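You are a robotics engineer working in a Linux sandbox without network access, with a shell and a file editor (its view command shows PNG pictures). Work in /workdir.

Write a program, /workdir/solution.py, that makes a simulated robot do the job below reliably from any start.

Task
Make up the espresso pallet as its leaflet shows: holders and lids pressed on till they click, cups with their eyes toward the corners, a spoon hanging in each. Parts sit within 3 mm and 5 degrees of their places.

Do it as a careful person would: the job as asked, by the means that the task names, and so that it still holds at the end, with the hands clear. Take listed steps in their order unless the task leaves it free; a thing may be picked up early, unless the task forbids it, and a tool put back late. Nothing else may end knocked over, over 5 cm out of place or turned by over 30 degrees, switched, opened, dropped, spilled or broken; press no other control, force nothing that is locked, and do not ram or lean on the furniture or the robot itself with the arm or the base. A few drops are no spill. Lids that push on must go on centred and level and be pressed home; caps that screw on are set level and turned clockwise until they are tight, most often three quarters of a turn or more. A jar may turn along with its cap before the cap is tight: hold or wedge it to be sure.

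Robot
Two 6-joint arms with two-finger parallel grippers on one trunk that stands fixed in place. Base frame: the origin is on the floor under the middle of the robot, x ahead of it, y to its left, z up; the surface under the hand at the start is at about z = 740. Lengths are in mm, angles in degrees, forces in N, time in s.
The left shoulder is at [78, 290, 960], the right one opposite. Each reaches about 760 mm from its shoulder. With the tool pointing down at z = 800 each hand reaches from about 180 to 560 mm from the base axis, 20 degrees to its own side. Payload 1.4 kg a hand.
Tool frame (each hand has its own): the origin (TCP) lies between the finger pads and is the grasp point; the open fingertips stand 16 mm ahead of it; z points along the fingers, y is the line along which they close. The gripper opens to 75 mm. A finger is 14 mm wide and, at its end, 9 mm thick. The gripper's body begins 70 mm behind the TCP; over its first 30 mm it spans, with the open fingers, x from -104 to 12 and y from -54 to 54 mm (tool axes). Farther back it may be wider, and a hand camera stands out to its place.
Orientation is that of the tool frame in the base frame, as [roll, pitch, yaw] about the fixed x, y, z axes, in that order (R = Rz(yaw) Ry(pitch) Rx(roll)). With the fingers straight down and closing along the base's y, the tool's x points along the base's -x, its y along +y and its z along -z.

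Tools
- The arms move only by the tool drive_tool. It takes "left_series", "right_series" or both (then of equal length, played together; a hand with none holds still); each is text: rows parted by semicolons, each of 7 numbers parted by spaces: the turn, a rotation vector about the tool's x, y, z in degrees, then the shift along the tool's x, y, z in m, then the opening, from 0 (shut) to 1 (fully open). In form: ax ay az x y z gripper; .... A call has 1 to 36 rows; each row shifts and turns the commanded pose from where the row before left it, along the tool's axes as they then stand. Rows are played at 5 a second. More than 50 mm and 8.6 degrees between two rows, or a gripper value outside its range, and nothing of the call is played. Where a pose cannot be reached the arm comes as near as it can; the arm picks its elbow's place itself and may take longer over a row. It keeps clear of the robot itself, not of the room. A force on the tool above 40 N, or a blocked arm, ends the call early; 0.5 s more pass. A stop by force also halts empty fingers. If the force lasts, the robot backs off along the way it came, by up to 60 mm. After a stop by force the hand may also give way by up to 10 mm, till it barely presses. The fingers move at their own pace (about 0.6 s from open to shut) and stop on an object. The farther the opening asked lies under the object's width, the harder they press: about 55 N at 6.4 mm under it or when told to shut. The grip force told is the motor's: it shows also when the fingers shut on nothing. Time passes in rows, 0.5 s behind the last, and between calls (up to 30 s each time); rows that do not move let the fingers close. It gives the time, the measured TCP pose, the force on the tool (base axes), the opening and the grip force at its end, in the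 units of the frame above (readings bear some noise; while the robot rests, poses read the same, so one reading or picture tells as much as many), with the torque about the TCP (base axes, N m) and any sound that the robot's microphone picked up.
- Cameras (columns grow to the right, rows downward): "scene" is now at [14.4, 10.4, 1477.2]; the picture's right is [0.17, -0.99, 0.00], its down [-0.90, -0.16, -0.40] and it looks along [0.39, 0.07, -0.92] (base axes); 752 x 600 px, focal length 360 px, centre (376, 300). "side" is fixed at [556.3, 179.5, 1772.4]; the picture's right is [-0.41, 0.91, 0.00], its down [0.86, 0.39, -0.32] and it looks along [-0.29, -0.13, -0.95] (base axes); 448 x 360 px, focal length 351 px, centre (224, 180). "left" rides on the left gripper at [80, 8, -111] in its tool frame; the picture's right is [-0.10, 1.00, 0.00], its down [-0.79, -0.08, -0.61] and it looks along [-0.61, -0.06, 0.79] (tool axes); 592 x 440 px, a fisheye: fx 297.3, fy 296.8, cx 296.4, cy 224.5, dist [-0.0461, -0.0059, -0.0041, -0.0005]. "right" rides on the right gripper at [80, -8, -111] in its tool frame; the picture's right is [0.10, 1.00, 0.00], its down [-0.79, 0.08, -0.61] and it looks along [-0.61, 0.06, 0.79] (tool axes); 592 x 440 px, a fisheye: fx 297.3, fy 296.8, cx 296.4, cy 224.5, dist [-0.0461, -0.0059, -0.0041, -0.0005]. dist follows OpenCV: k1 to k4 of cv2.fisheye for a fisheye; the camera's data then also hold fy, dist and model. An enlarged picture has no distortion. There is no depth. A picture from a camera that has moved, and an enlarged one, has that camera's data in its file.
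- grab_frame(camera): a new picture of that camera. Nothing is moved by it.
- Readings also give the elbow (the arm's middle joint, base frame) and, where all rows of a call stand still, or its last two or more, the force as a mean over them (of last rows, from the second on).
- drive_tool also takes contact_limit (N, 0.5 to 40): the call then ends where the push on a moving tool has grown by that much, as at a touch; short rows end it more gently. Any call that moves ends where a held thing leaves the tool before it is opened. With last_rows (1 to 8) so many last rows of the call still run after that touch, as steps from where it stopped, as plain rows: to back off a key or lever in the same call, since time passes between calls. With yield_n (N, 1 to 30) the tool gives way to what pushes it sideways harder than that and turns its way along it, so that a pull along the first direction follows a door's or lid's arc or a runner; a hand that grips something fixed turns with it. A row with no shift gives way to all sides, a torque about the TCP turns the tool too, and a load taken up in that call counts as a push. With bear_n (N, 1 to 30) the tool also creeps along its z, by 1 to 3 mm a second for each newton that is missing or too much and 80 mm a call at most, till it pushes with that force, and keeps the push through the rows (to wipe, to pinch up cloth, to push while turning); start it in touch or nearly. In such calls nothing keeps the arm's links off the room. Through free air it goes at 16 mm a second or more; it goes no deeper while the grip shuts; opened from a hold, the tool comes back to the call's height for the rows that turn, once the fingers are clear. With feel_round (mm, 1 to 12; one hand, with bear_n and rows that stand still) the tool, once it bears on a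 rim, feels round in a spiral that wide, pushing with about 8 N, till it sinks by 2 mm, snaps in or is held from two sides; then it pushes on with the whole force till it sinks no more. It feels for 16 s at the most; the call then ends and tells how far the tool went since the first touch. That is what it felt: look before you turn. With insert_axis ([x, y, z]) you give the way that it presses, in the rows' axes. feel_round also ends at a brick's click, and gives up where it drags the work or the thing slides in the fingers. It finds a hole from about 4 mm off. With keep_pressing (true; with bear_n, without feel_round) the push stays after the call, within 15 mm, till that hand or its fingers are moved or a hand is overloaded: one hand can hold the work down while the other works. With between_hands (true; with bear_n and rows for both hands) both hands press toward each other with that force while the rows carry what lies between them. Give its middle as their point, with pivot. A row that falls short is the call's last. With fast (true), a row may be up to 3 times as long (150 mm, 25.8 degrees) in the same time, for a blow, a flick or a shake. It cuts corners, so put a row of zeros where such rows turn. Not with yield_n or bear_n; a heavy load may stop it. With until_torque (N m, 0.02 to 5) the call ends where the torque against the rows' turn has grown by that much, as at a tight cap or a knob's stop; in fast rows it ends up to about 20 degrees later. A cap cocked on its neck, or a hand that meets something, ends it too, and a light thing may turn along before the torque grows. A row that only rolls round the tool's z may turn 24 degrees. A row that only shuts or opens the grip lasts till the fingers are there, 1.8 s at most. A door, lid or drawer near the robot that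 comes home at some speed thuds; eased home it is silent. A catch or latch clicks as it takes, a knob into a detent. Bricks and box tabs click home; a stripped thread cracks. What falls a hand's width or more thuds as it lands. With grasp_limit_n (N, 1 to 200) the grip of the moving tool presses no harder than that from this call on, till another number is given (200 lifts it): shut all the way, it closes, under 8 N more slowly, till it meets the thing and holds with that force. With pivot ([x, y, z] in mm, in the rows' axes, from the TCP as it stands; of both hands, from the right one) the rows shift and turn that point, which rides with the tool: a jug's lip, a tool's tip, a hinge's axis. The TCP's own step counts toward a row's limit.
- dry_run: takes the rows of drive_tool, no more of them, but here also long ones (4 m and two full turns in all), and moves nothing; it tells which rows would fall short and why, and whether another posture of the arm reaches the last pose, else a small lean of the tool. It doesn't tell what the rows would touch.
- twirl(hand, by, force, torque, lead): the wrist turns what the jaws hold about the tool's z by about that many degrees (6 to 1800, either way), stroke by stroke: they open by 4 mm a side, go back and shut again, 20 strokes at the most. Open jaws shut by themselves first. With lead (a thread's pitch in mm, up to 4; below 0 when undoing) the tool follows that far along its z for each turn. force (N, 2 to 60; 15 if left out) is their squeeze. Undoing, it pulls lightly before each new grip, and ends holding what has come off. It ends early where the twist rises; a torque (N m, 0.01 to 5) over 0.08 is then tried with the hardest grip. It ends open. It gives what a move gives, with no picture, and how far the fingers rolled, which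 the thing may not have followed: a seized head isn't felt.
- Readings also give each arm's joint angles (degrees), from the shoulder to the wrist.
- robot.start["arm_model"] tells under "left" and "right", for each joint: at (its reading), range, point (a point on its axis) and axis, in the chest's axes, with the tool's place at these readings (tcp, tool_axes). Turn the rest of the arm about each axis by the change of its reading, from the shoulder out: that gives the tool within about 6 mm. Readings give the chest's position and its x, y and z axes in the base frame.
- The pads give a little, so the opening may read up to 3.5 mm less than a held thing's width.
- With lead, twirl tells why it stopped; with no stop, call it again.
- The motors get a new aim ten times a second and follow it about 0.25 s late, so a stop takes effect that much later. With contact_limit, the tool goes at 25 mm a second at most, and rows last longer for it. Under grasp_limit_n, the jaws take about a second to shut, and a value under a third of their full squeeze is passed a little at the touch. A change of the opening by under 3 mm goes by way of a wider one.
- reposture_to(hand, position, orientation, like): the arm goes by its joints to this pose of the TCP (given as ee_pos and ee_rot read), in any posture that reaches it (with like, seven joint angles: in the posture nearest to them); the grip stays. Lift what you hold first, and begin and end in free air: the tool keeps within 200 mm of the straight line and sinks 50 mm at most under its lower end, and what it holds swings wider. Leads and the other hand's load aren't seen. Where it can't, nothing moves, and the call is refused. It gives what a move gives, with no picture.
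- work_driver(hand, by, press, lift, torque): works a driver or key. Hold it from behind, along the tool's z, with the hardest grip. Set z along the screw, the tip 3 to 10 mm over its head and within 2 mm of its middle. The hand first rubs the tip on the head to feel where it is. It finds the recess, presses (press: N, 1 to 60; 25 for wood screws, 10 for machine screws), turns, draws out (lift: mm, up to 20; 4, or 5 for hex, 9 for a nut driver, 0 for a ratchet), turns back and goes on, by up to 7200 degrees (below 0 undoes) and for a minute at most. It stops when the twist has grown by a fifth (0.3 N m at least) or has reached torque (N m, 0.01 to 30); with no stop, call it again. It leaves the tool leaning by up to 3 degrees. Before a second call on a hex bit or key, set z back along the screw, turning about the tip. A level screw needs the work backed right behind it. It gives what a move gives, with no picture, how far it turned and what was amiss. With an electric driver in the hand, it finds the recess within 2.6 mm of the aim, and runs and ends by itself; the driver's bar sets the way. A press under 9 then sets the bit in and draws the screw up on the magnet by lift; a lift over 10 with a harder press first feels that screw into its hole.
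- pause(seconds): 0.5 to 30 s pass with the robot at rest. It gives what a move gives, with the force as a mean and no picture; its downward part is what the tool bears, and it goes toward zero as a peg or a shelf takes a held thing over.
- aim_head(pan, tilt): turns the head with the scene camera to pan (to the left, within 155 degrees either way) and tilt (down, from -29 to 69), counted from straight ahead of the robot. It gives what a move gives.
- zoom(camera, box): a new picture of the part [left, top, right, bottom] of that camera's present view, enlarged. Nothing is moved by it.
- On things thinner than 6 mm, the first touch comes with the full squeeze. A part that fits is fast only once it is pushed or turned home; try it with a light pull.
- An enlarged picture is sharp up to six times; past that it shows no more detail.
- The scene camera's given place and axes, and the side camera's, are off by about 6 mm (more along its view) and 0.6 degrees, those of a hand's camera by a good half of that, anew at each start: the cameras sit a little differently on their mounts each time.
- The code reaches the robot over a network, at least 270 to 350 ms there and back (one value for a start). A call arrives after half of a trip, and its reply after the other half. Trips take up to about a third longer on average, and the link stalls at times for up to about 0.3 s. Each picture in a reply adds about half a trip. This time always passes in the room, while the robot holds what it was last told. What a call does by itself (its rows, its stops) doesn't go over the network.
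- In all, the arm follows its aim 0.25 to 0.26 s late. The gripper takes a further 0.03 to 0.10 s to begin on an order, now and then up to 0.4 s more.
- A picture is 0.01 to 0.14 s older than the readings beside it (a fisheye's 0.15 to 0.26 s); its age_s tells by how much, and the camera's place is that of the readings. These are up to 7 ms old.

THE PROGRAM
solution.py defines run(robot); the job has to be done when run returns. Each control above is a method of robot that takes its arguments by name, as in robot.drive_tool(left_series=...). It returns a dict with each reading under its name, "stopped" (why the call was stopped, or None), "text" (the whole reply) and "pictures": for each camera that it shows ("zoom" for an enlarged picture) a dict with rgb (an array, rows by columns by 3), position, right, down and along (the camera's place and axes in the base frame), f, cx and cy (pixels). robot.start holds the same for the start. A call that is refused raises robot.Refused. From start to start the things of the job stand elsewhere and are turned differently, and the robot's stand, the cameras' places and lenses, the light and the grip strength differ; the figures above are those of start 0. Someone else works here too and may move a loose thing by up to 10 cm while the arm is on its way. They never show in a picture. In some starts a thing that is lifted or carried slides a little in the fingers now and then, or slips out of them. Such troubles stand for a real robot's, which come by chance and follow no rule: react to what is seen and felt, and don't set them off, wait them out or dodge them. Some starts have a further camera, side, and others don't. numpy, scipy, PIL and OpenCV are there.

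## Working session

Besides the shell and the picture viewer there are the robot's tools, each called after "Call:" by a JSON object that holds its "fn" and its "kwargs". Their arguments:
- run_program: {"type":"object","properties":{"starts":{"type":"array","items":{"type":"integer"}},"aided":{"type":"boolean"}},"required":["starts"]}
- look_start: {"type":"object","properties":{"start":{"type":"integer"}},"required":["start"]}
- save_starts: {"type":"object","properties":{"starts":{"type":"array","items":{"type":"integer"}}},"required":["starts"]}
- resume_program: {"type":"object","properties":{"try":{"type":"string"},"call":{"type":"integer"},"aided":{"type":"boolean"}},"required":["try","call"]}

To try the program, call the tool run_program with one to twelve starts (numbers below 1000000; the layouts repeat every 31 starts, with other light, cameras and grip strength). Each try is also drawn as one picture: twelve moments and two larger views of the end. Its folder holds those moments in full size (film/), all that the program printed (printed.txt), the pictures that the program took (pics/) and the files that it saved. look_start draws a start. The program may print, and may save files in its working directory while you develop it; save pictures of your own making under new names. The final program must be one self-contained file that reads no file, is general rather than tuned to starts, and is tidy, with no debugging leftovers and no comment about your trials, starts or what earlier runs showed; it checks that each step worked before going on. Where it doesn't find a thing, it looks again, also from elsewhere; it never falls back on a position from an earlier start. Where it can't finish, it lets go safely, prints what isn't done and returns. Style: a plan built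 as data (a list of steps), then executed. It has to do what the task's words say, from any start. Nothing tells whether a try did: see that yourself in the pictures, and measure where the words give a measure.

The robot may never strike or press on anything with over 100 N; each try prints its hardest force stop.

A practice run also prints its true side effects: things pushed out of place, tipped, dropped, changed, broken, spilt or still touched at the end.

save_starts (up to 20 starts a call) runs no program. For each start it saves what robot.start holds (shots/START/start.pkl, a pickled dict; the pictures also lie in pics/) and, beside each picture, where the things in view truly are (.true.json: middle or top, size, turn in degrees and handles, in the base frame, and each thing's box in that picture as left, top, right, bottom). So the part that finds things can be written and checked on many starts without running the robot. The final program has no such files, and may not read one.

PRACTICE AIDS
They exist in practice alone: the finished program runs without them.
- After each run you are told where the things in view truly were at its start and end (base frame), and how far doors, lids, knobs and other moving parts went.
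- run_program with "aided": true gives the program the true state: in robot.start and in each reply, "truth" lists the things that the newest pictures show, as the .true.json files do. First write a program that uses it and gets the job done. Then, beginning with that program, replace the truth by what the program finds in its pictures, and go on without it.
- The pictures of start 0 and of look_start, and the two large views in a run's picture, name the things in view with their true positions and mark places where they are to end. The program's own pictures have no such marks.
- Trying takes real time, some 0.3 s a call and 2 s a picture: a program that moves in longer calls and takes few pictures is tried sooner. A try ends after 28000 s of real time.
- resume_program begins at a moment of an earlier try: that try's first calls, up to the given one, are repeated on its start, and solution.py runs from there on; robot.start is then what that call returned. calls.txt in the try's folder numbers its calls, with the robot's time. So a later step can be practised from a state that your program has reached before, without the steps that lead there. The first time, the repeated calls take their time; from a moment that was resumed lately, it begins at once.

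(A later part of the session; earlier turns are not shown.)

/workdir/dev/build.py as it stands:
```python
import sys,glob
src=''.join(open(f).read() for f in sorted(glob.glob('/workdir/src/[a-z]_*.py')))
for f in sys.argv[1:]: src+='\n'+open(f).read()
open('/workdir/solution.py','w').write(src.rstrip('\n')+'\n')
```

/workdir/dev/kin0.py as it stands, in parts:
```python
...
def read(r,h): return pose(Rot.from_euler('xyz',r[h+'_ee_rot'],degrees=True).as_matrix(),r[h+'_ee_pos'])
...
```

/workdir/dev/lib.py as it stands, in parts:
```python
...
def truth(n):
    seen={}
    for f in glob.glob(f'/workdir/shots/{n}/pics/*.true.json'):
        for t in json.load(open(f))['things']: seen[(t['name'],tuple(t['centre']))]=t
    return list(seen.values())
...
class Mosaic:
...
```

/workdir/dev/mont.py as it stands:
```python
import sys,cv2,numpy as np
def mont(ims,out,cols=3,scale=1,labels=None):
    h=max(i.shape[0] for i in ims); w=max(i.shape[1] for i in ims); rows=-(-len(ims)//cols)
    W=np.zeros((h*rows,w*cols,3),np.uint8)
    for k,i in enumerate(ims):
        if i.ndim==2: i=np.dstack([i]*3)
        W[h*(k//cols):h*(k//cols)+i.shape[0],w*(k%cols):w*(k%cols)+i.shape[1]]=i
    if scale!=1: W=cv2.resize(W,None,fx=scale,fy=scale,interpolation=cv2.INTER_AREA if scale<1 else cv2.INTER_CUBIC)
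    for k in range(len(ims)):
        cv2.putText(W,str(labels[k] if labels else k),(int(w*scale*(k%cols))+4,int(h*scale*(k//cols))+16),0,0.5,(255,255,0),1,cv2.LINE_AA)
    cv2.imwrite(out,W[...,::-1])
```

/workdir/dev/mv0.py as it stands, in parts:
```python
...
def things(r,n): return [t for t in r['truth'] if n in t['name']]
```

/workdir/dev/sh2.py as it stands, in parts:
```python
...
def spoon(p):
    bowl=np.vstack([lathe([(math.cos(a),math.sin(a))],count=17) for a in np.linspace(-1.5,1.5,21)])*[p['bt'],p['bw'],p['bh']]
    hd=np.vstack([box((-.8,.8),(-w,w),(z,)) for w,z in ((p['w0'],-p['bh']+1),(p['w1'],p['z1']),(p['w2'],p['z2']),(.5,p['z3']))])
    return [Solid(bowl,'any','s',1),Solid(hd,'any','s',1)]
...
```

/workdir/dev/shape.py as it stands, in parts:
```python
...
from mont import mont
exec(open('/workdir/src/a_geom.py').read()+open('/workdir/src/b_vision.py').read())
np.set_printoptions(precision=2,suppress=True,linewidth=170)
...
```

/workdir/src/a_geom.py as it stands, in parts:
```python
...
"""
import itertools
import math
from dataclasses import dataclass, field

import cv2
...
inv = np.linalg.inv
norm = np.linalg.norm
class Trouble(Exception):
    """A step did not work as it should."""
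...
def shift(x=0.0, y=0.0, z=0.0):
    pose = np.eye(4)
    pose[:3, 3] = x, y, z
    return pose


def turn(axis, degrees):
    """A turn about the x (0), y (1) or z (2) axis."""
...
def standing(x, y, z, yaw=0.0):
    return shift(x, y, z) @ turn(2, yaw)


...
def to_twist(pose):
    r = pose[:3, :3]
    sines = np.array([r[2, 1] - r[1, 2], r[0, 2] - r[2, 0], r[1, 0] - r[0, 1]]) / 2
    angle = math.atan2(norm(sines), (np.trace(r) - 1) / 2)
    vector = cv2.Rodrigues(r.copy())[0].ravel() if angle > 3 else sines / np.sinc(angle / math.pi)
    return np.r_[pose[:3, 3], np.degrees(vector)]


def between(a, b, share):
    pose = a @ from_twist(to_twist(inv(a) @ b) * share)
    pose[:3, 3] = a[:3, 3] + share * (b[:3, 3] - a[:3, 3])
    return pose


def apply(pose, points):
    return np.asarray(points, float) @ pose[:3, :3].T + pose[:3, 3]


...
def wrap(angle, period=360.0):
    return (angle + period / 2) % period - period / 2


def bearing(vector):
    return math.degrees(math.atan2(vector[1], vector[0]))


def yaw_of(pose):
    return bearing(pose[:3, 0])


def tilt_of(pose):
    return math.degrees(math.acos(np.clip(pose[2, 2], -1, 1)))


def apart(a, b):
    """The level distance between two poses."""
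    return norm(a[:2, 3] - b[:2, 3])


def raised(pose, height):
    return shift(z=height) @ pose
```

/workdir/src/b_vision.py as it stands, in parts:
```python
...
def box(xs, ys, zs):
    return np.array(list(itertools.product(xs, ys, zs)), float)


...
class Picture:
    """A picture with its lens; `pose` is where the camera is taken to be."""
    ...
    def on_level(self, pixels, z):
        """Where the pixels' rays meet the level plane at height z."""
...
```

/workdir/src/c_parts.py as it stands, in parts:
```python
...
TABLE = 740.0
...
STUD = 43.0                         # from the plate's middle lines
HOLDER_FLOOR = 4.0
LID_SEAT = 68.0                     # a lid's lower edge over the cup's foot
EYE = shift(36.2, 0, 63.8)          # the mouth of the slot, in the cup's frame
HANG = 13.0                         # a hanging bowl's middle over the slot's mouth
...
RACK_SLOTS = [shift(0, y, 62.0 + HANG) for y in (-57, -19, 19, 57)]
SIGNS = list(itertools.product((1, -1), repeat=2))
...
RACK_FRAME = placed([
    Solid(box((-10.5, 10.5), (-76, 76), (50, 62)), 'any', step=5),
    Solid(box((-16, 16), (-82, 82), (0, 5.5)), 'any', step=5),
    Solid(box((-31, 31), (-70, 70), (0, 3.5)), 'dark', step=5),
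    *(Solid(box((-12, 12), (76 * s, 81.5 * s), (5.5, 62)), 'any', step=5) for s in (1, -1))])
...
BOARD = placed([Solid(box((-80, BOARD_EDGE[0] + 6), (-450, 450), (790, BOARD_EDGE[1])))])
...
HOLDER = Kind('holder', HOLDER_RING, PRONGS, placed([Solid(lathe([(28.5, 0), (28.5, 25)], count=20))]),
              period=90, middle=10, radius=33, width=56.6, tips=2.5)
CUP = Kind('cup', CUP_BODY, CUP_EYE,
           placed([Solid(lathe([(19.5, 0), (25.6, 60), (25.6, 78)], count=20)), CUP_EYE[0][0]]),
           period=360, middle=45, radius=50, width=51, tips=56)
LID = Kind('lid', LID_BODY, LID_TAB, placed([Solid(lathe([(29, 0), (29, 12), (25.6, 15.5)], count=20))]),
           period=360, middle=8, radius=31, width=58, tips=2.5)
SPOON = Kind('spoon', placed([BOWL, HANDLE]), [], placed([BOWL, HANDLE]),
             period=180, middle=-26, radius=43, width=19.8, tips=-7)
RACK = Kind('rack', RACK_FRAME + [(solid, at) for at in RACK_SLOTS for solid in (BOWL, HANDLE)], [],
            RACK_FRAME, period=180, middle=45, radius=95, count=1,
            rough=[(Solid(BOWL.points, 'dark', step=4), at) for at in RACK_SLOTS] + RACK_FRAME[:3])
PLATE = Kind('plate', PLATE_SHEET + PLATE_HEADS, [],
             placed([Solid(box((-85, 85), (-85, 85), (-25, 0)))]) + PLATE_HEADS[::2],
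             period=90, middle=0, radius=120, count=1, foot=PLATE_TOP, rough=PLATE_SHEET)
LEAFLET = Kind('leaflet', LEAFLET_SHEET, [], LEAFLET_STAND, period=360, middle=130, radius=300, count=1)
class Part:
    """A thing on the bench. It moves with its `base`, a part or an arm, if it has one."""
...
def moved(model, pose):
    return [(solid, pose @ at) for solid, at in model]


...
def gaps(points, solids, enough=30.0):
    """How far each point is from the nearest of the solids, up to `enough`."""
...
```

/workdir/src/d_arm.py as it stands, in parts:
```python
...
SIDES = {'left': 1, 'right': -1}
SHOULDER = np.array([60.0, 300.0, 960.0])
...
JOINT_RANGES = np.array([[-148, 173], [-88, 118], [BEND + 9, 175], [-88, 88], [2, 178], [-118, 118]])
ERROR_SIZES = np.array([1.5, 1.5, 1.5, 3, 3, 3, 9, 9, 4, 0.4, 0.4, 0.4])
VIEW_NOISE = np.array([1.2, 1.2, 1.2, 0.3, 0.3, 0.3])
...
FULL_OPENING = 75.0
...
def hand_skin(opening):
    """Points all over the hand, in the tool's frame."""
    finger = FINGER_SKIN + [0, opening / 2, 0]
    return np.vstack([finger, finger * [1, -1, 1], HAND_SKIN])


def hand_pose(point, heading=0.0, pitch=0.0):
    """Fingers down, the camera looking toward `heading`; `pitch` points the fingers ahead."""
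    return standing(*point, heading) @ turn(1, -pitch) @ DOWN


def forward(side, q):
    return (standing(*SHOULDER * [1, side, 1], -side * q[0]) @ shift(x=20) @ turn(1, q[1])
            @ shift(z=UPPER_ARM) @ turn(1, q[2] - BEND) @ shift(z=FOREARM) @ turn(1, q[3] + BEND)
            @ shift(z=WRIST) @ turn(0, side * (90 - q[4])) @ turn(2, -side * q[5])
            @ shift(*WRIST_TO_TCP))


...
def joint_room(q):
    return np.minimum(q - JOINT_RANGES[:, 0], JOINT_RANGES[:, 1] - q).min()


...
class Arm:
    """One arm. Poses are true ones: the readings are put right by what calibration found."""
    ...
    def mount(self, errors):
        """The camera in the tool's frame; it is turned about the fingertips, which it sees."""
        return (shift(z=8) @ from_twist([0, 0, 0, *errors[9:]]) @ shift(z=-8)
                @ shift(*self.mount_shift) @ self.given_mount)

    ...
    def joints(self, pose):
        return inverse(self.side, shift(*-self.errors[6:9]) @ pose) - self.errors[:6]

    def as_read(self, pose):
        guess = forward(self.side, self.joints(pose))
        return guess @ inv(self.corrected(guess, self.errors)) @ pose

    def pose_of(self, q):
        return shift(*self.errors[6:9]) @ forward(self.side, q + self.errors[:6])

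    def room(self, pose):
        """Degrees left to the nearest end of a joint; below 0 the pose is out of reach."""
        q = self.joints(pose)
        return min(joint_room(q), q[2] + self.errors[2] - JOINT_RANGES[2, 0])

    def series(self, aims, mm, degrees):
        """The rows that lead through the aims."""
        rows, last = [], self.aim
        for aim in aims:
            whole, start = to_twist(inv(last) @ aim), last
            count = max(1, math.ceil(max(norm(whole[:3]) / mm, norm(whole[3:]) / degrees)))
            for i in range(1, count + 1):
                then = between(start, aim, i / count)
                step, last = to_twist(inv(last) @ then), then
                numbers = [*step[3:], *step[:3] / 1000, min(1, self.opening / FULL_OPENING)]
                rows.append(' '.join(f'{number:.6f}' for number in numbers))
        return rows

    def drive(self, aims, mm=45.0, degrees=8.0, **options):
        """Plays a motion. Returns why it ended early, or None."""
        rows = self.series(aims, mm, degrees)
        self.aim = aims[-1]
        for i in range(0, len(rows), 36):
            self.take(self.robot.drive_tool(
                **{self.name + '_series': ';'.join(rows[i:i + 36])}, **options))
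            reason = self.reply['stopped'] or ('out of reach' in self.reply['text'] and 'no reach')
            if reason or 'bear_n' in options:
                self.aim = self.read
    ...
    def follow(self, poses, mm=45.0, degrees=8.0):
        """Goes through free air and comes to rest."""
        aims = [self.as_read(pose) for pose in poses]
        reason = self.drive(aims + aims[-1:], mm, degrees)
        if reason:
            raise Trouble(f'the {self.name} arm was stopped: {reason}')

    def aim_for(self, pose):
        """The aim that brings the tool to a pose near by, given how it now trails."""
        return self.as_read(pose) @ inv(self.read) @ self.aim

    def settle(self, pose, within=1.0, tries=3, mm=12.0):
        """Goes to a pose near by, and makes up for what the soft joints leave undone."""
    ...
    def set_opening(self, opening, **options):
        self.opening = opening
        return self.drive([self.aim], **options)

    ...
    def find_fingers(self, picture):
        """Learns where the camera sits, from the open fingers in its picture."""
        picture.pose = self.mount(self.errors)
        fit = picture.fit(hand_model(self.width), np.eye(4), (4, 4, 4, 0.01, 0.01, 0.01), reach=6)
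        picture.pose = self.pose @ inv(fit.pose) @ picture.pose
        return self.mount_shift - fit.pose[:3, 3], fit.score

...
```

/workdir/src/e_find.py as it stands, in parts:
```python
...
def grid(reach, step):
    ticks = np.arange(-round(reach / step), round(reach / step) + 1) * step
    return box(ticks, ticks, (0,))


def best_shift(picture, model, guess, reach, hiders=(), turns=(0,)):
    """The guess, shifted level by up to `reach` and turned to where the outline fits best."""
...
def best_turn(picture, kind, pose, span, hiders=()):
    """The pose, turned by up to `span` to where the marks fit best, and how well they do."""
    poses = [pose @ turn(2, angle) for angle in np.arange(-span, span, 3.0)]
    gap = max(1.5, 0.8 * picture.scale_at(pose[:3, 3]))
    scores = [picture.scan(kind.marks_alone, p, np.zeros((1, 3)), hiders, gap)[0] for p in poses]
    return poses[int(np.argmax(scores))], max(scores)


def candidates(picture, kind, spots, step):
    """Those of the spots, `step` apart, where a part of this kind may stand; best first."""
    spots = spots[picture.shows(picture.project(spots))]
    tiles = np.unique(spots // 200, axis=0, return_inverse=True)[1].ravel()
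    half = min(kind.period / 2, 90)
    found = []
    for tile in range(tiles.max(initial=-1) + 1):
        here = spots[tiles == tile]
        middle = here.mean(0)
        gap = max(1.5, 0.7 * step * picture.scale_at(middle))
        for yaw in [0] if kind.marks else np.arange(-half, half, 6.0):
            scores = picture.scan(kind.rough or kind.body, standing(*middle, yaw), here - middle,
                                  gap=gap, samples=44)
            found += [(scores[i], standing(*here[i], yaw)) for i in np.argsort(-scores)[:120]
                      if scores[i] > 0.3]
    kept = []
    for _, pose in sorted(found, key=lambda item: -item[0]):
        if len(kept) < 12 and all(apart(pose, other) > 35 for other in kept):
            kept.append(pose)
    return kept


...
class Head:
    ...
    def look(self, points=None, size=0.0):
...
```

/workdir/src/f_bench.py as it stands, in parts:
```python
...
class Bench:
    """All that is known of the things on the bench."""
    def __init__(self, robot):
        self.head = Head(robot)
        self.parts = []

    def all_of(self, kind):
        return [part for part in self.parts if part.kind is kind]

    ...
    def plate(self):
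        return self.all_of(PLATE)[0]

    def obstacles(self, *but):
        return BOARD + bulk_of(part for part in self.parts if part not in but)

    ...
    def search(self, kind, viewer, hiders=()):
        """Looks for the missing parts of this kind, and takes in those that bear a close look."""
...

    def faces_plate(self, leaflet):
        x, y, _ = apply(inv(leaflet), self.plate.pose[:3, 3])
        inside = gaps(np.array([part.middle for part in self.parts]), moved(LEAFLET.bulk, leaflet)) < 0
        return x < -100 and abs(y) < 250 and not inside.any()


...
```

```bash
cd /workdir; python3 - <<'EOF'
p='/workdir/src/d_arm.py'; s=open(p).read()
i=s.index("    def room(self"); j=s.index("    def series")
s=s[:i]+'''    def room(self, pose):
        """Degrees left to the nearest end of a joint; below 0 the pose is out of reach."""
        q = self.joints(pose)
        return min(joint_room(q), q[2] + self.errors[2] - JOINT_RANGES[2, 0])

    def body_room(self, pose):
        return body_room(self.side, forward(self.side, self.joints(pose)))

    def nearest(self, pose):
        """Joint angles well within their ranges that come near the pose."""
        return np.clip(self.joints(pose), JOINT_RANGES[:, 0] + 4, JOINT_RANGES[:, 1] - 4)

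    def swing(self, start, end):
        """Poses on the way that the joints take from one pose to another."""
        a, b = self.nearest(start), self.nearest(end)
        return [self.pose_of(q) for q in np.linspace(a, b, 2 + int(abs(b - a).max() / 4))]

    def reaches(self, pose):
        """Asks the robot whether its own body is in the way of that pose."""
        ahead = hand_pose((400, 200 * self.side, 950))
        aims = [self.as_read(p) for p in self.swing(self.pose, ahead)[::6] + [ahead]
                + self.swing(ahead, pose)[::6] + [pose]]
        rows = self.series(aims, 1000, 180)
        text = self.robot.dry_run(**{self.name + '_series': ';'.join(rows)})['text']
        return not re.search(rf'short: row [\\d, ]*\\b{len(rows)} ', text)

'''+s[j:]
s=s.replace("3, 3, 3, 9, 9, 4,","3, 3, 3, 12, 10, 4,")
open(p,'w').write(s)
p='/workdir/src/a_geom.py'; s=open(p).read()
s=s.replace("import math\n","import math\nimport re\n").replace("import itertools\n","import functools\nimport itertools\n")
open(p,'w').write(s)
p='/workdir/src/e_find.py'; s=open(p).read()
s=s.replace("len(kept) < 12","len(kept) < 16")
open(p,'w').write(s)
p='/workdir/src/f_bench.py'; s=open(p).read()
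s=s.replace("        self.parts = []\n","        self.parts = []\n        self.board = BOARD\n").replace("return BOARD + bulk_of","return self.board + bulk_of")
open(p,'w').write(s)
EOF
cat > src/g_plan.py <<'EOF'
# ---------------------------------------------------------------- grasps and ways

HOVER = 36.0                        # the hand looks from this far over a grasp
PITCHES = (0, 8, -8, 16, -16, 24, -24, 31, 38, 45)
LIFTS = {HOLDER: 30.0, CUP: 42.0, LID: 32.0, SPOON: 66.0}       # to come clear of a seat
SAFE = 20.0                         # kept from all things on the way


def grasp_of(kind, heading, pitch):
    """The tool in the part's frame, with the part's axis between the fingertips."""
    across = 1 + 8 * math.sin(math.radians(pitch))
    if kind is SPOON:
        return hand_pose((0, 0, 0), heading, pitch) @ shift(x=0, z=-16 - kind.tips)
    return hand_pose((0, 0, kind.tips + 0.7), heading, pitch) @ shift(x=-across, z=-16)


def headings_of(kind):
    if kind is SPOON:
        return (0, 180)
    return [h for h in range(0, 360, 15) if kind is not CUP or abs(wrap(h, 180)) <= 45]


def opening_for(kind):
    return min(FULL_OPENING, kind.width + (9 if kind is SPOON else 18))


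def loose_opening(kind):
    return kind.width + (6 if kind is SPOON else 10)


@dataclass
class Move:
    """One arm takes a part with this grasp, and sets it at `offset` on `base`."""
    arm: Arm
    part: Part
    heading: float
    pitch: float
    base: Part
    offset: np.ndarray
    drop: float = 0.0               # how far over its seat it is let go
    cost: float = 0.0

    @property
    def grasp(self):
        return grasp_of(self.part.kind, self.heading, self.pitch)

    @property
    def goal(self):
        return self.offset if self.base is None else self.base.pose @ self.offset


class Planner:
    """Chooses arms, grasps and ways that keep clear of the bench's things."""

    def __init__(self, bench, arms):
        self.bench, self.arms = bench, arms
        self.failed = []            # (arm, tool pose) that did not work

    def strain(self, arm, tool, lift):
        """How awkward it is to hold the tool there and to lift it; inf where it cannot."""
        room = arm.room(tool)
        if room > 4:
            room = min(room, arm.room(raised(tool, lift)) + 2)
        body = arm.body_room(tool) if room > 4 else -np.inf
        if body < -8 or any(arm is other and norm(to_twist(inv(pose) @ tool)) < 8
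                            for other, pose in self.failed):
            return np.inf
        return 20 / room + max(0, 20 - body) / 8

    def squeeze(self, part, tool, opening, solids):
        """How tight it is for the hand there; inf where it would touch something."""
        points = apply(tool, hand_skin(opening))
        ends = apply(tool, [0, 0, 16])
        near = norm(points - ends, axis=1) < 45
        gap = gaps(points, solids)
        least = min(gap[near].min() + (2 if part.kind is SPOON else 0), gap[~near].min() - 5,
                    points[~near, 2].min() - TABLE - 6)
        return 8 / least if least > 2.5 else np.inf

    def moves(self, part, start, base, offset, solids):
        """The best move of a part from `start` to a place, or None."""
        kind, options = part.kind, []
        goal = offset if base is None else base.pose @ offset
        for arm, heading, pitch in itertools.product(self.arms, headings_of(kind), PITCHES):
            grasp = grasp_of(kind, heading, pitch)
            first = self.strain(arm, start @ grasp, max(HOVER, LIFTS[kind]))
            if first == np.inf:
                continue
            liking = abs(pitch - 4) / 14 + 3 * (kind is CUP and abs(wrap(heading)) < 90)
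            for angle in np.arange(0, 360, kind.period):
                then = self.strain(arm, goal @ turn(2, angle) @ grasp, LIFTS[kind])
                if then < np.inf:
                    options.append(Move(arm, part, heading, pitch, base, offset @ turn(2, angle),
                                        cost=first + then + liking))
        best = None
        for move in sorted(options, key=lambda m: m.cost):
            if best and move.cost + 0.6 >= best.cost:
                break
            move.cost += self.squeeze(part, start @ move.grasp, opening_for(kind), solids)
            if move.cost < np.inf:
                tight, move.drop = min(
                    (self.squeeze(part, raised(move.goal, drop) @ move.grasp, loose_opening(kind), solids)
                     + drop / 12, drop) for drop in ((2, 9, 16, 22) if kind is SPOON else (0,)))
                move.cost += tight
            if move.cost < (best.cost if best else np.inf):
                best = move
        return best

    def rests(self, part):
        """Places where the part may be set down on its way: (base, offset)."""
        bench, kind = self.bench, part.kind
        if kind is SPOON:
            hung = [spoon.base for spoon in bench.all_of(SPOON)]
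            return [(cup, EYE @ shift(z=HANG)) for cup in bench.all_of(CUP) if cup not in hung]
        spots = grid(700, 25) + [0, 0, TABLE]
        spots = spots[(spots @ bench.table[:, :3].T + bench.table[:, 3]).max(1) < 0]
        room = gaps(spots + [0, 0, 12], bench.obstacles(part), 85.0)
        reach = np.hypot(spots[:, 0] - SHOULDER[0], abs(spots[:, 1]) - SHOULDER[1])
        awkward = abs(reach - 370) / 4 + abs(spots[:, 1]) / 20 - room
        chosen = []
        for i in np.argsort(awkward):
            if room[i] > kind.radius + 14 and spots[i, 0] > 260 and len(chosen) < 6 \
                    and all(norm(spots[i] - other) > 60 for other in chosen):
                chosen.append(spots[i])
        return [(None, standing(*spot, yaw)) for spot in chosen for yaw in np.arange(0, kind.period, 30)]

    def next_move(self, parts, base, offset):
        """The move that brings one of the parts to the place, or else nearer to it."""
        direct = [self.moves(part, part.pose, base, offset, self.bench.obstacles(part))
                  for part in parts]
        best = min(filter(None, direct), key=lambda m: m.cost, default=None)
        least = best.cost if best else np.inf
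        for part in sorted(parts, key=lambda p: apart(p.pose, base.pose)):
            solids = self.bench.obstacles(part)
            for rest in self.rests(part) if least > 11 else ():
                move = self.moves(part, part.pose, *rest, solids)
                onward = move and move.cost + 6 < least and self.moves(part, move.goal, base, offset, solids)
                if onward and move.cost + onward.cost + 3 < least:
                    best, least = move, move.cost + onward.cost + 3
                if least < 13:
                    return best
        return best

    def way(self, arm, goal):
        """Poses that lead up, across and down to the goal."""
        start, load = arm.pose, arm.load
        skin = hand_skin(max(arm.opening, arm.width))
        if load:
            skin = np.vstack([skin, apply(load.offset, load.kind.skin)])
        solids = self.bench.obstacles(load)

        def gap(pose):
            points = apply(pose, skin)
            return min(gaps(points, solids).min(), points[:, 2].min() - TABLE, arm.body_room(pose) + 5)

        ways = []
        for height in min(start[2, 3], goal[2, 3]) + np.array([0, 25, 50, 80, 110, 150, 190]):
            for inward in (0, 1):
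                tops = [raised(pose, max(0, height - pose[2, 3])) for pose in (start, goal)]
                across = arm.swing(*tops)
                if inward:
                    middle = hand_pose((330, np.mean([top[1, 3] for top in tops]), height), -20 * arm.side)
                    across = arm.swing(tops[0], middle) + arm.swing(middle, tops[1])
                least = min(gap(pose) for pose in across)
                up = [between(start, across[0], share) for share in (0.3, 0.6, 1)]
                down = [between(across[-1], goal, share) for share in (0.4, 0.7, 1)]
                for end, poses in ((start, up), (goal, down)):
                    tightest = min(gap(pose) for pose in poses)
                    if tightest < min(gap(end), SAFE) - 4:
                        least = min(least, tightest)
                ways.append((least, up + across + across[-1:] + down))
                if least >= SAFE:
                    return ways[-1][1]
        least, poses = max(ways, key=lambda item: item[0])
        if least < 4:
            raise Trouble(f'no clear way for the {arm.name} arm')
        return poses
EOF
```

```text
(no output)
```

```bash
cd /workdir; cat >> src/f_bench.py <<'EOF'
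EOF
python3 - <<'EOF'
p='/workdir/src/f_bench.py'; s=open(p).read()
s=s.replace('''    def faces_plate(self''','''    def survey(self):
        """Finds the things with the scene camera, and learns how far the table goes."""
        for kind in (PLATE, HOLDER, CUP, LID, LEAFLET, RACK):
            self.search(kind, self.head)
            if not self.all_of(PLATE):
                raise Trouble('the plate is not to be seen')
        feet = [part.pose[:3, 3] for part in self.parts if part.kind is not LEAFLET]
        self.table = ConvexHull(np.vstack([box((x,), (y,), (0, 1000)) for x, y, _ in feet])).equations
        for rack in self.all_of(RACK):
            self.parts += [Part(SPOON, rack.pose @ slot, rack) for slot in RACK_SLOTS]

    def model_of(self, part):
        """The part's pieces, with those of the things that are firm in it; and these parts."""
        if part.kind not in (PLATE, RACK):
            return part.kind.model, [part]
        firm = [other for other in self.parts if other.base is part and other.kind is not CUP]
        own = RACK_FRAME if part.kind is RACK else part.kind.model
        return own + [piece for other in firm for piece in moved(other.kind.model, other.offset)], [part] + firm

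    def faces_plate(self''')
s=s.replace("        self.board = BOARD\n","        self.board = BOARD\n        self.table = None           # planes round the space that is known to be over the table\n")
open(p,'w').write(s)
p='/workdir/src/g_plan.py'; s=open(p).read()
s=s.replace("move.cost += self.squeeze(part, start @ move.grasp, opening_for(kind), solids)","move.cost += self.squeeze(part, start @ move.grasp, opening_for(kind),\n                                      solids + moved(kind.bulk[1:] if kind is CUP else [], start))")
open(p,'w').write(s)
EOF
cat > src/h_work.py <<'EOF'
# ---------------------------------------------------------------- the work

class Worker:
    """Carries out the steps."""

    def __init__(self, robot):
        self.bench = Bench(robot)
        self.arms = [Arm(robot, name) for name in SIDES]
        self.planner = Planner(self.bench, self.arms)

    # ------------------------------------------------------------ going about

    def park(self, arm):
        aside = hand_pose((260, 470 * arm.side, 1000), 20 * arm.side)
        if apart(arm.pose, aside) > 40:
            arm.follow(self.planner.way(arm, aside))

    def travel(self, arm, goal):
        for other in self.arms:
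            if other is not arm:
                self.park(other)
        arm.follow(self.planner.way(arm, goal))

    # ------------------------------------------------------------ looking

    def calibrate(self, arm):
        """Looks at the bench from several sides to learn how far the arm's readings are off."""
        bench = self.bench
        middle = bench.plate.pose[:3, 3]
        own = np.mean([part.middle for part in bench.parts if part.kind in (HOLDER, CUP, LID)
                       and (part.middle[1] - middle[1]) * arm.side > 0] or [middle], 0)
        shifts = []
        for point, swing, pitch, height in ((middle, 0, 5, 930), (middle, 70, 5, 900), (own, 60, 10, 920),
                                            (own, 0, 30, 930), (own, -65, 0, 900), (middle, -70, -5, 900)):
            heading = bearing(point - SHOULDER * [1, arm.side, 1]) + swing
            view = hand_pose((max(point[0], 320), point[1], height), heading, pitch)
            self.travel(arm, arm.pose_of(arm.nearest(view)))
            picture = arm.look()
            found, score = arm.find_fingers(picture)
            if score > 0.5:
                shifts.append(found)
                arm.mount_shift = np.median(shifts, 0)
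            picture.pose = arm.pose @ arm.mount(arm.errors)
            self.take_bearings(arm, picture)
        if len(arm.views) < 3:
            raise Trouble(f'the {arm.name} camera does not show the bench as it should')

    def take_bearings(self, arm, picture):
        eye = picture.pose[:3, 3]
        near = [part for part in self.bench.parts if part.kind in (PLATE, HOLDER, CUP, LID)
                and norm(part.middle - eye) < 420]
        frame = shift(*picture.on_level(picture.centre - [0, 120], TABLE))
        model = [piece for part in near for piece in moved(part.kind.body, inv(frame) @ part.pose)]
        hiders = arm.hiders() + self.bench.board
        pose = best_shift(picture, model, frame, 48 if len(arm.views) < 2 else 24, hiders, (0, -3, 3, -6, 6))
        for reach in (14, 6):
            fit = picture.fit(model, pose, (15, 15, 15, 4, 4, 4), hiders, reach)
            pose = fit.pose
        if fit.score > 0.5 and fit.matched > 100:
            arm.calibrate(frame @ inv(pose) @ picture.pose)

    def sight(self, arm, part, reach, picture=None, span=0.0):
        """Finds a standing part anew with the hand's camera. Returns whether it was there."""
        kind = part.kind
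        picture = picture or arm.look(part.middle, kind.radius + reach + 4)
        model, members = self.bench.model_of(part)
        hiders = arm.hiders() + self.bench.obstacles(*members)
        pose = best_shift(picture, kind.body if kind.marks else model, part.pose, reach, hiders)
        frame = shift(*apply(pose, [0, 0, kind.middle]))
        fit = picture.fit(kind.body if kind.marks else model, pose,
                          (4, 4, 2.5, 0.5, 0.5, 0.01 if kind.marks else 2), hiders, 4, frame)
        if kind.marks and fit.matched:
            pose, fit.turned = best_turn(picture, kind, fit.pose, max(span, 9), hiders)
            if fit.turned > 0.3:
                fit.pose = picture.fit(model, pose, (1, 1, 1, 0.3, 0.3, 2), hiders, 1.5, frame).pose
        if fit.score > 0.45 and fit.matched > 25:
            part.pose = fit.pose
            return True
        return False

    def sight_load(self, arm, picture=None):
        """Finds how the part lies in the fingers. Returns whether it was there."""
        part, kind = arm.load, arm.load.kind
        picture = picture or arm.look(part.middle, kind.radius + 8)
        hiders = arm.hiders()
        frame = arm.pose @ shift(z=10)
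        frame[:3, :3] = turn(2, bearing(frame[:3, 1]) - 90)[:3, :3]
        fit = picture.fit(kind.body, part.pose, (2.5, 0.6, 2, 0.7, 3, 0.01 if kind.marks else 3), hiders, 5, frame)
        if kind.marks and fit.matched:
            pose, fit.turned = best_turn(picture, kind, fit.pose, 15, hiders)
            if fit.turned > 0.3:
                fit.pose = picture.fit(kind.model, pose, (1, 0.5, 1, 0.5, 1.5, 2), hiders, 1.5, frame).pose
        if fit.score > 0.4:
            part.pose = fit.pose
            return True
        return False

    # ------------------------------------------------------------ picking up

    def pick(self, move):
        arm, part, kind = move.arm, move.part, move.part.kind
        arm.opening = opening_for(kind)
        self.travel(arm, raised(part.pose @ move.grasp, HOVER))
        for reach, height, within in ((14, 12, 1.5), (4, 0, 0.8)):
            if part.base:
                self.sight(arm, part.base, reach)
            if not self.sight(arm, part, 3 if part.base else reach):
                raise Trouble(f'the {kind.name} is not where it was')
            tool = part.pose @ move.grasp
            arm.settle(raised(tool, arm.pose[2, 3] - tool[2, 3]), 2)
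            arm.settle(raised(tool, height), within)
        arm.set_opening(0)
        if not -4.5 < arm.width - kind.width < 2:
            raise Trouble(f'the fingers missed the {kind.name}')
        part.rest(part.pose, arm)
        arm.load = part
        arm.drive([arm.aim_for(raised(arm.pose, LIFTS[kind]))] * 2, 10)
        if not self.sight_load(arm):
            raise Trouble(f'the {kind.name} is not in the fingers as it should be')

    # ------------------------------------------------------------ setting down

    def line_up(self, move, height, within):
        """Brings the held part over its place by sight."""
        arm, part = move.arm, move.part
        if move.base:
            self.sight(arm, move.base, 8)
        self.sight_load(arm)
        arm.settle(raised(move.goal, height) @ inv(part.offset), within)

    def let_go(self, move):
        arm, part = move.arm, move.part
        arm.set_opening(loose_opening(part.kind))
        part.rest(move.goal, move.base)
        arm.load = None
        arm.drive([arm.aim_for(raised(arm.pose, HOVER))] * 2, 10)
EOF
cat > dev/hooks.py <<'EOF'
# ---- development hooks
import pickle,time,os,traceback
np.set_printoptions(precision=1,suppress=True,linewidth=200)
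LOGF=open('log.txt','w'); CALL=[0]; LAST={}; TRUTH=[[]]
def log(*a): print(f"[{CALL[0]} {LAST.get('t',0):.0f}s c{time.process_time():.0f}]",*a,file=LOGF,flush=True)
class Spy:
    def __init__(s,r): s.r=r; s.start=r.start; s.Refused=r.Refused
    def __getattr__(s,n):
        f=getattr(s.r,n)
        def g(**k):
            r=f(**k); CALL[0]+=1
            if 't' in r: LAST.update(r)
            if 'truth' in r and r.get('pictures'): TRUTH[0]=r['truth']
            odd=[l for l in r['text'].split('\n') if not re.match(r'(t|left_\w+( \w+)?|right_\w+( \w+)?|chest \w+|head pan, tilt):',l)]
            opts={a:b for a,b in k.items() if 'series' not in a}
            if n=='drive_tool' and (odd or opts or r['stopped']):
                h='left' if 'left_series' in k else 'right'
                log('  drive',opts,'F',r[h+'_ft_force'],'pos',r[h+'_ee_pos'],'w',r[h+'_grip_width'],r['stopped'],odd)
            if n=='dry_run': log('  dry',r['text'][:90])
            return r
        return g
FITS=[]
_fit=Picture.fit
def _f(s,model,guess,*a,**k):
    f=_fit(s,model,guess,*a,**k); FITS.append((CALL[0],s.pose.copy(),guess.copy(),f)); return f
Picture.fit=_f
def rel(a,b):
    t=to_twist(b@inv(a)); t[:3]=b[:3,3]-a[:3,3]; return t
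def wrap_method(cls,name,fmt):
    f=getattr(cls,name)
    def g(s,*a,**k):
        n=len(FITS); pre=fmt(s,a,k,None,True); r=f(s,*a,**k); t=fmt(s,a,k,r,pre)
        log(name,t,' '.join(f'{x[3].score:.2f}/{x[3].matched}'+(f'/t{x[3].turned:.2f}' if x[3].turned else '') for x in FITS[n:][-3:])); return r
    setattr(cls,name,g)
SEEN=[]
def _sight(s,a,k,r,pre):
    if pre is True: return a[1].pose.copy()
    SEEN.append((CALL[0],a[0].name,a[1].kind.name,a[0].pose,a[0].width,a[0].mount(a[0].errors),pre,a[1].pose.copy(),[(p.kind.name,p.pose.copy()) for p in s.bench.parts]))
    return f'{a[1].kind.name} {r} at {a[1].pose[:3,3]} yaw {yaw_of(a[1].pose):.1f} tilt {tilt_of(a[1].pose):.1f} d {rel(pre,a[1].pose)}'
wrap_method(Worker,'sight',_sight)
def _load(s,a,k,r,pre):
    L=a[0].load
    if pre is True: return L.pose.copy(),L.offset.copy()
    SEEN.append((CALL[0],a[0].name,'load '+L.kind.name,a[0].pose,a[0].width,a[0].mount(a[0].errors),pre[0],L.pose.copy(),[(p.kind.name,p.pose.copy()) for p in s.bench.parts]))
    return f'{L.kind.name} {r} w {a[0].width} tilt {tilt_of(L.pose):.1f} d(tool) {rel(pre[1],L.offset)}'
wrap_method(Worker,'sight_load',_load)
wrap_method(Worker,'take_bearings',lambda s,a,k,r,pre: a[0].pose if pre is True else f'{len(a[0].views)} d {rel(pre,a[0].pose)} e {a[0].errors} m {a[0].mount_shift}')
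wrap_method(Arm,'settle',lambda s,a,k,r,pre: CALL[0] if pre is True else f'n{CALL[0]-pre} miss {rel(a[0],s.pose)}')
wrap_method(Planner,'next_move',lambda s,a,k,r,pre: 0 if pre is True else (r and f'{r.arm.name} {r.part.kind.name} {r.part.pose[:2,3]} h{r.heading} p{r.pitch} -> {r.goal[:3,3]} base {r.base and r.base.kind.name} drop {r.drop} cost {r.cost:.1f} q {r.arm.joints(r.part.pose@r.grasp).round()} {r.arm.joints(r.goal@r.grasp).round()}'))
def dump():
    pickle.dump(SEEN,open('seen.pkl','wb'))
def show_truth(name):
    log('truth',[(t['centre'],t['yaw'],t['tilt']) for t in TRUTH[0] if name in t['name']])
EOF
cat > dev/e5.py <<'EOF'
def corner(i,j): return standing(i*STUD,j*STUD,0,bearing([i,j]))
def run(robot):
    try: main(Spy(robot))
    except Exception: log(traceback.format_exc())
    dump()
def main(robot):
    W=Worker(robot); B=W.bench
    for a in W.arms: W.park(a)
    B.survey(); log([(p.kind.name,p.pose[:2,3]) for p in B.parts])
    for a in W.arms: W.calibrate(a)
    B.board=moved(BOARD,shift(*np.mean([a.errors[6:9] for a in W.arms],0)))
    C=sorted([corner(i,j) for i,j in SIGNS],key=lambda c:(B.plate.pose@c)[0,3])
    def place(kind,base,offset,press):
        while True:
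            m=W.planner.next_move([p for p in B.all_of(kind) if not p.done],base,offset)
            a=m.arm; W.pick(m); log('w',a.width)
            W.travel(a,raised(m.goal,LIFTS[kind])@inv(m.part.offset))
            low={HOLDER:12,CUP:26,LID:16}[kind]
            W.line_up(m,low,1.0); W.line_up(m,low-2,0.7)
            down=list(a.pose[:3,:3].T@[0,0,-1.0])
            a.drive([a.aim_for(raised(m.goal,-4)@inv(m.part.offset))],3,contact_limit=8)
            log('touch',rel(m.goal,m.part.pose))
            if m.base: 
                press(a,m,down)
            W.let_go(m); 
            W.sight(a,m.base or m.part,6); W.sight(a,m.part,6); log('result',rel(m.goal,m.part.pose)); show_truth(kind.name)
            if m.base is base: m.part.done=True; return m.part
    def press(forces):
        def f(a,m,down):
            for F in forces:
                a.drive([a.aim]*10,bear_n=F,insert_axis=down); log('pressed',F,rel(m.goal,m.part.pose))
                if 'click' in a.reply['text']: break
            W.sight(a,m.base,3); W.sight_load(a); log('seen',rel(m.goal,m.part.pose))
        return f
    for c in C[:2]: place(HOLDER,B.plate,c@turn(2,45),press((8,15,22,30)))
    cups=[place(CUP,B.plate,c@shift(z=HOLDER_FLOOR),press((4,))) for c in C[:2]]
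    for cup in cups: place(LID,cup,shift(z=LID_SEAT),press((8,15,22,30)))
    for a in W.arms: W.park(a)
    B.head.look(B.plate.middle+[0,0,50],130); show_truth('')
EOF
python3 dev/build.py dev/hooks.py dev/e5.py
cat > dev/t_plan.py <<'EOF'
exec(open('/workdir/dev/lib.py').read())
K={k.name:k for k in (HOLDER,CUP,LID,SPOON,RACK,PLATE,LEAFLET)}
for n in map(int,sys.argv[1:]):
    F=Mosaic(n); W=Worker(F); B=W.bench; L=pickle.load(open(f'/workdir/mosaic/{n}.pkl','rb'))
    t=[t for t in truth(n) if 'plate' in t['name']][0]['centre']; d=shift(*(np.array(t[:2])-L[0][1][:2,3]))
    B.search=lambda kind,v: B.parts.extend(Part(kind,d@p) for nm,p in L if nm==kind.name); B.survey()
    for a in W.arms: a.read=hand_pose((260,470*a.side,1000),20*a.side)
    C=sorted([standing(i*STUD,j*STUD,0,bearing([i,j])) for i,j in SIGNS],key=lambda c:(B.plate.pose@c)[0,3]); out=f'{n}'; cups=[]
    for kind in (HOLDER,CUP,LID,SPOON):
        out+=f'\n  {kind.name}:'; t0=time.process_time()
        for k,c in list(enumerate(C))[::-1 if kind is SPOON else 1]:
            base,off={HOLDER:lambda:(B.plate,c@turn(2,45)),CUP:lambda:(B.plate,c@shift(z=4)),LID:lambda:(cups[k],shift(z=68)),SPOON:lambda:(cups[k],EYE@shift(z=HANG))}[kind]()
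            for _ in range(3):
                m=W.planner.next_move([p for p in B.all_of(kind) if not p.done],base,off)
                if not m: out+=' NONE'; break
                a=m.arm; out+=f' {a.name[0]}{m.heading}/{m.pitch}'+(f'/{m.drop}' if m.drop else '')+f'({m.cost:.0f})'
                try:
                    a.opening=a.width=opening_for(kind); T=raised(m.part.pose@m.grasp,HOVER); W.planner.way(a,T); a.read=raised(m.part.pose@m.grasp,LIFTS[kind]); m.part.rest(raised(m.part.pose,LIFTS[kind]),a); a.load=m.part; a.opening=a.width=kind.width
                    T=raised(m.goal,LIFTS[kind])@m.grasp; W.planner.way(a,T); a.read=T
                except Trouble: out+='!WAY'
                a.load=None; m.part.rest(m.goal,m.base)
                if m.base is base: m.part.done=True; cups+=[m.part]*(kind is CUP); out+=';'; break
        out+=f' {time.process_time()-t0:.0f}s'
    print(out)
EOF
python3 dev/t_plan.py 0 1 2 3 4 5 > /tmp/a 2>&1 & python3 dev/t_plan.py 6 7 8 9 10 11 > /tmp/b 2>&1; wait; cat /tmp/a /tmp/b
```

```text
Still running in the background as job /tmp/bash_jobs.1000/7f919e150120 (pid 2542).
```

```bash
cat /tmp/bash_jobs.1000/7f919e150120/rc 2>/dev/null; cat /tmp/bash_jobs.1000/7f919e150120/stdout | head -80; ps aux | grep python | head; cat /tmp/a /tmp/b 2>/dev/null | head -100; cd /workdir; wc -l src/*.py dev/*.py
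```

```text
agent     2578  0.0  0.0   4320  2660 ?        S    09:12   0:00 grep python
   101 src/a_geom.py
   279 src/b_vision.py
   145 src/c_parts.py
   257 src/d_arm.py
    78 src/e_find.py
    79 src/f_bench.py
   178 src/g_plan.py
   136 src/h_work.py
    77 dev/an1.py
    26 dev/an2.py
    19 dev/body.py
     4 dev/build.py
    25 dev/cam0.py
    24 dev/cam1.py
    19 dev/e1.py
    46 dev/e2.py
    27 dev/e3.py
    24 dev/e4.py
    39 dev/e5.py
    15 dev/e_common.py
    53 dev/hooks.py
    36 dev/kin0.py
    10 dev/lf.py
    31 dev/lib.py
    11 dev/mont.py
    34 dev/mv0.py
    23 dev/pl1.py
    31 dev/sh1.py
    18 dev/sh2.py
    36 dev/sh3.py
    60 dev/shape.py
    17 dev/sv1.py
     8 dev/sv2.py
    24 dev/t_plan.py
  1990 total
```

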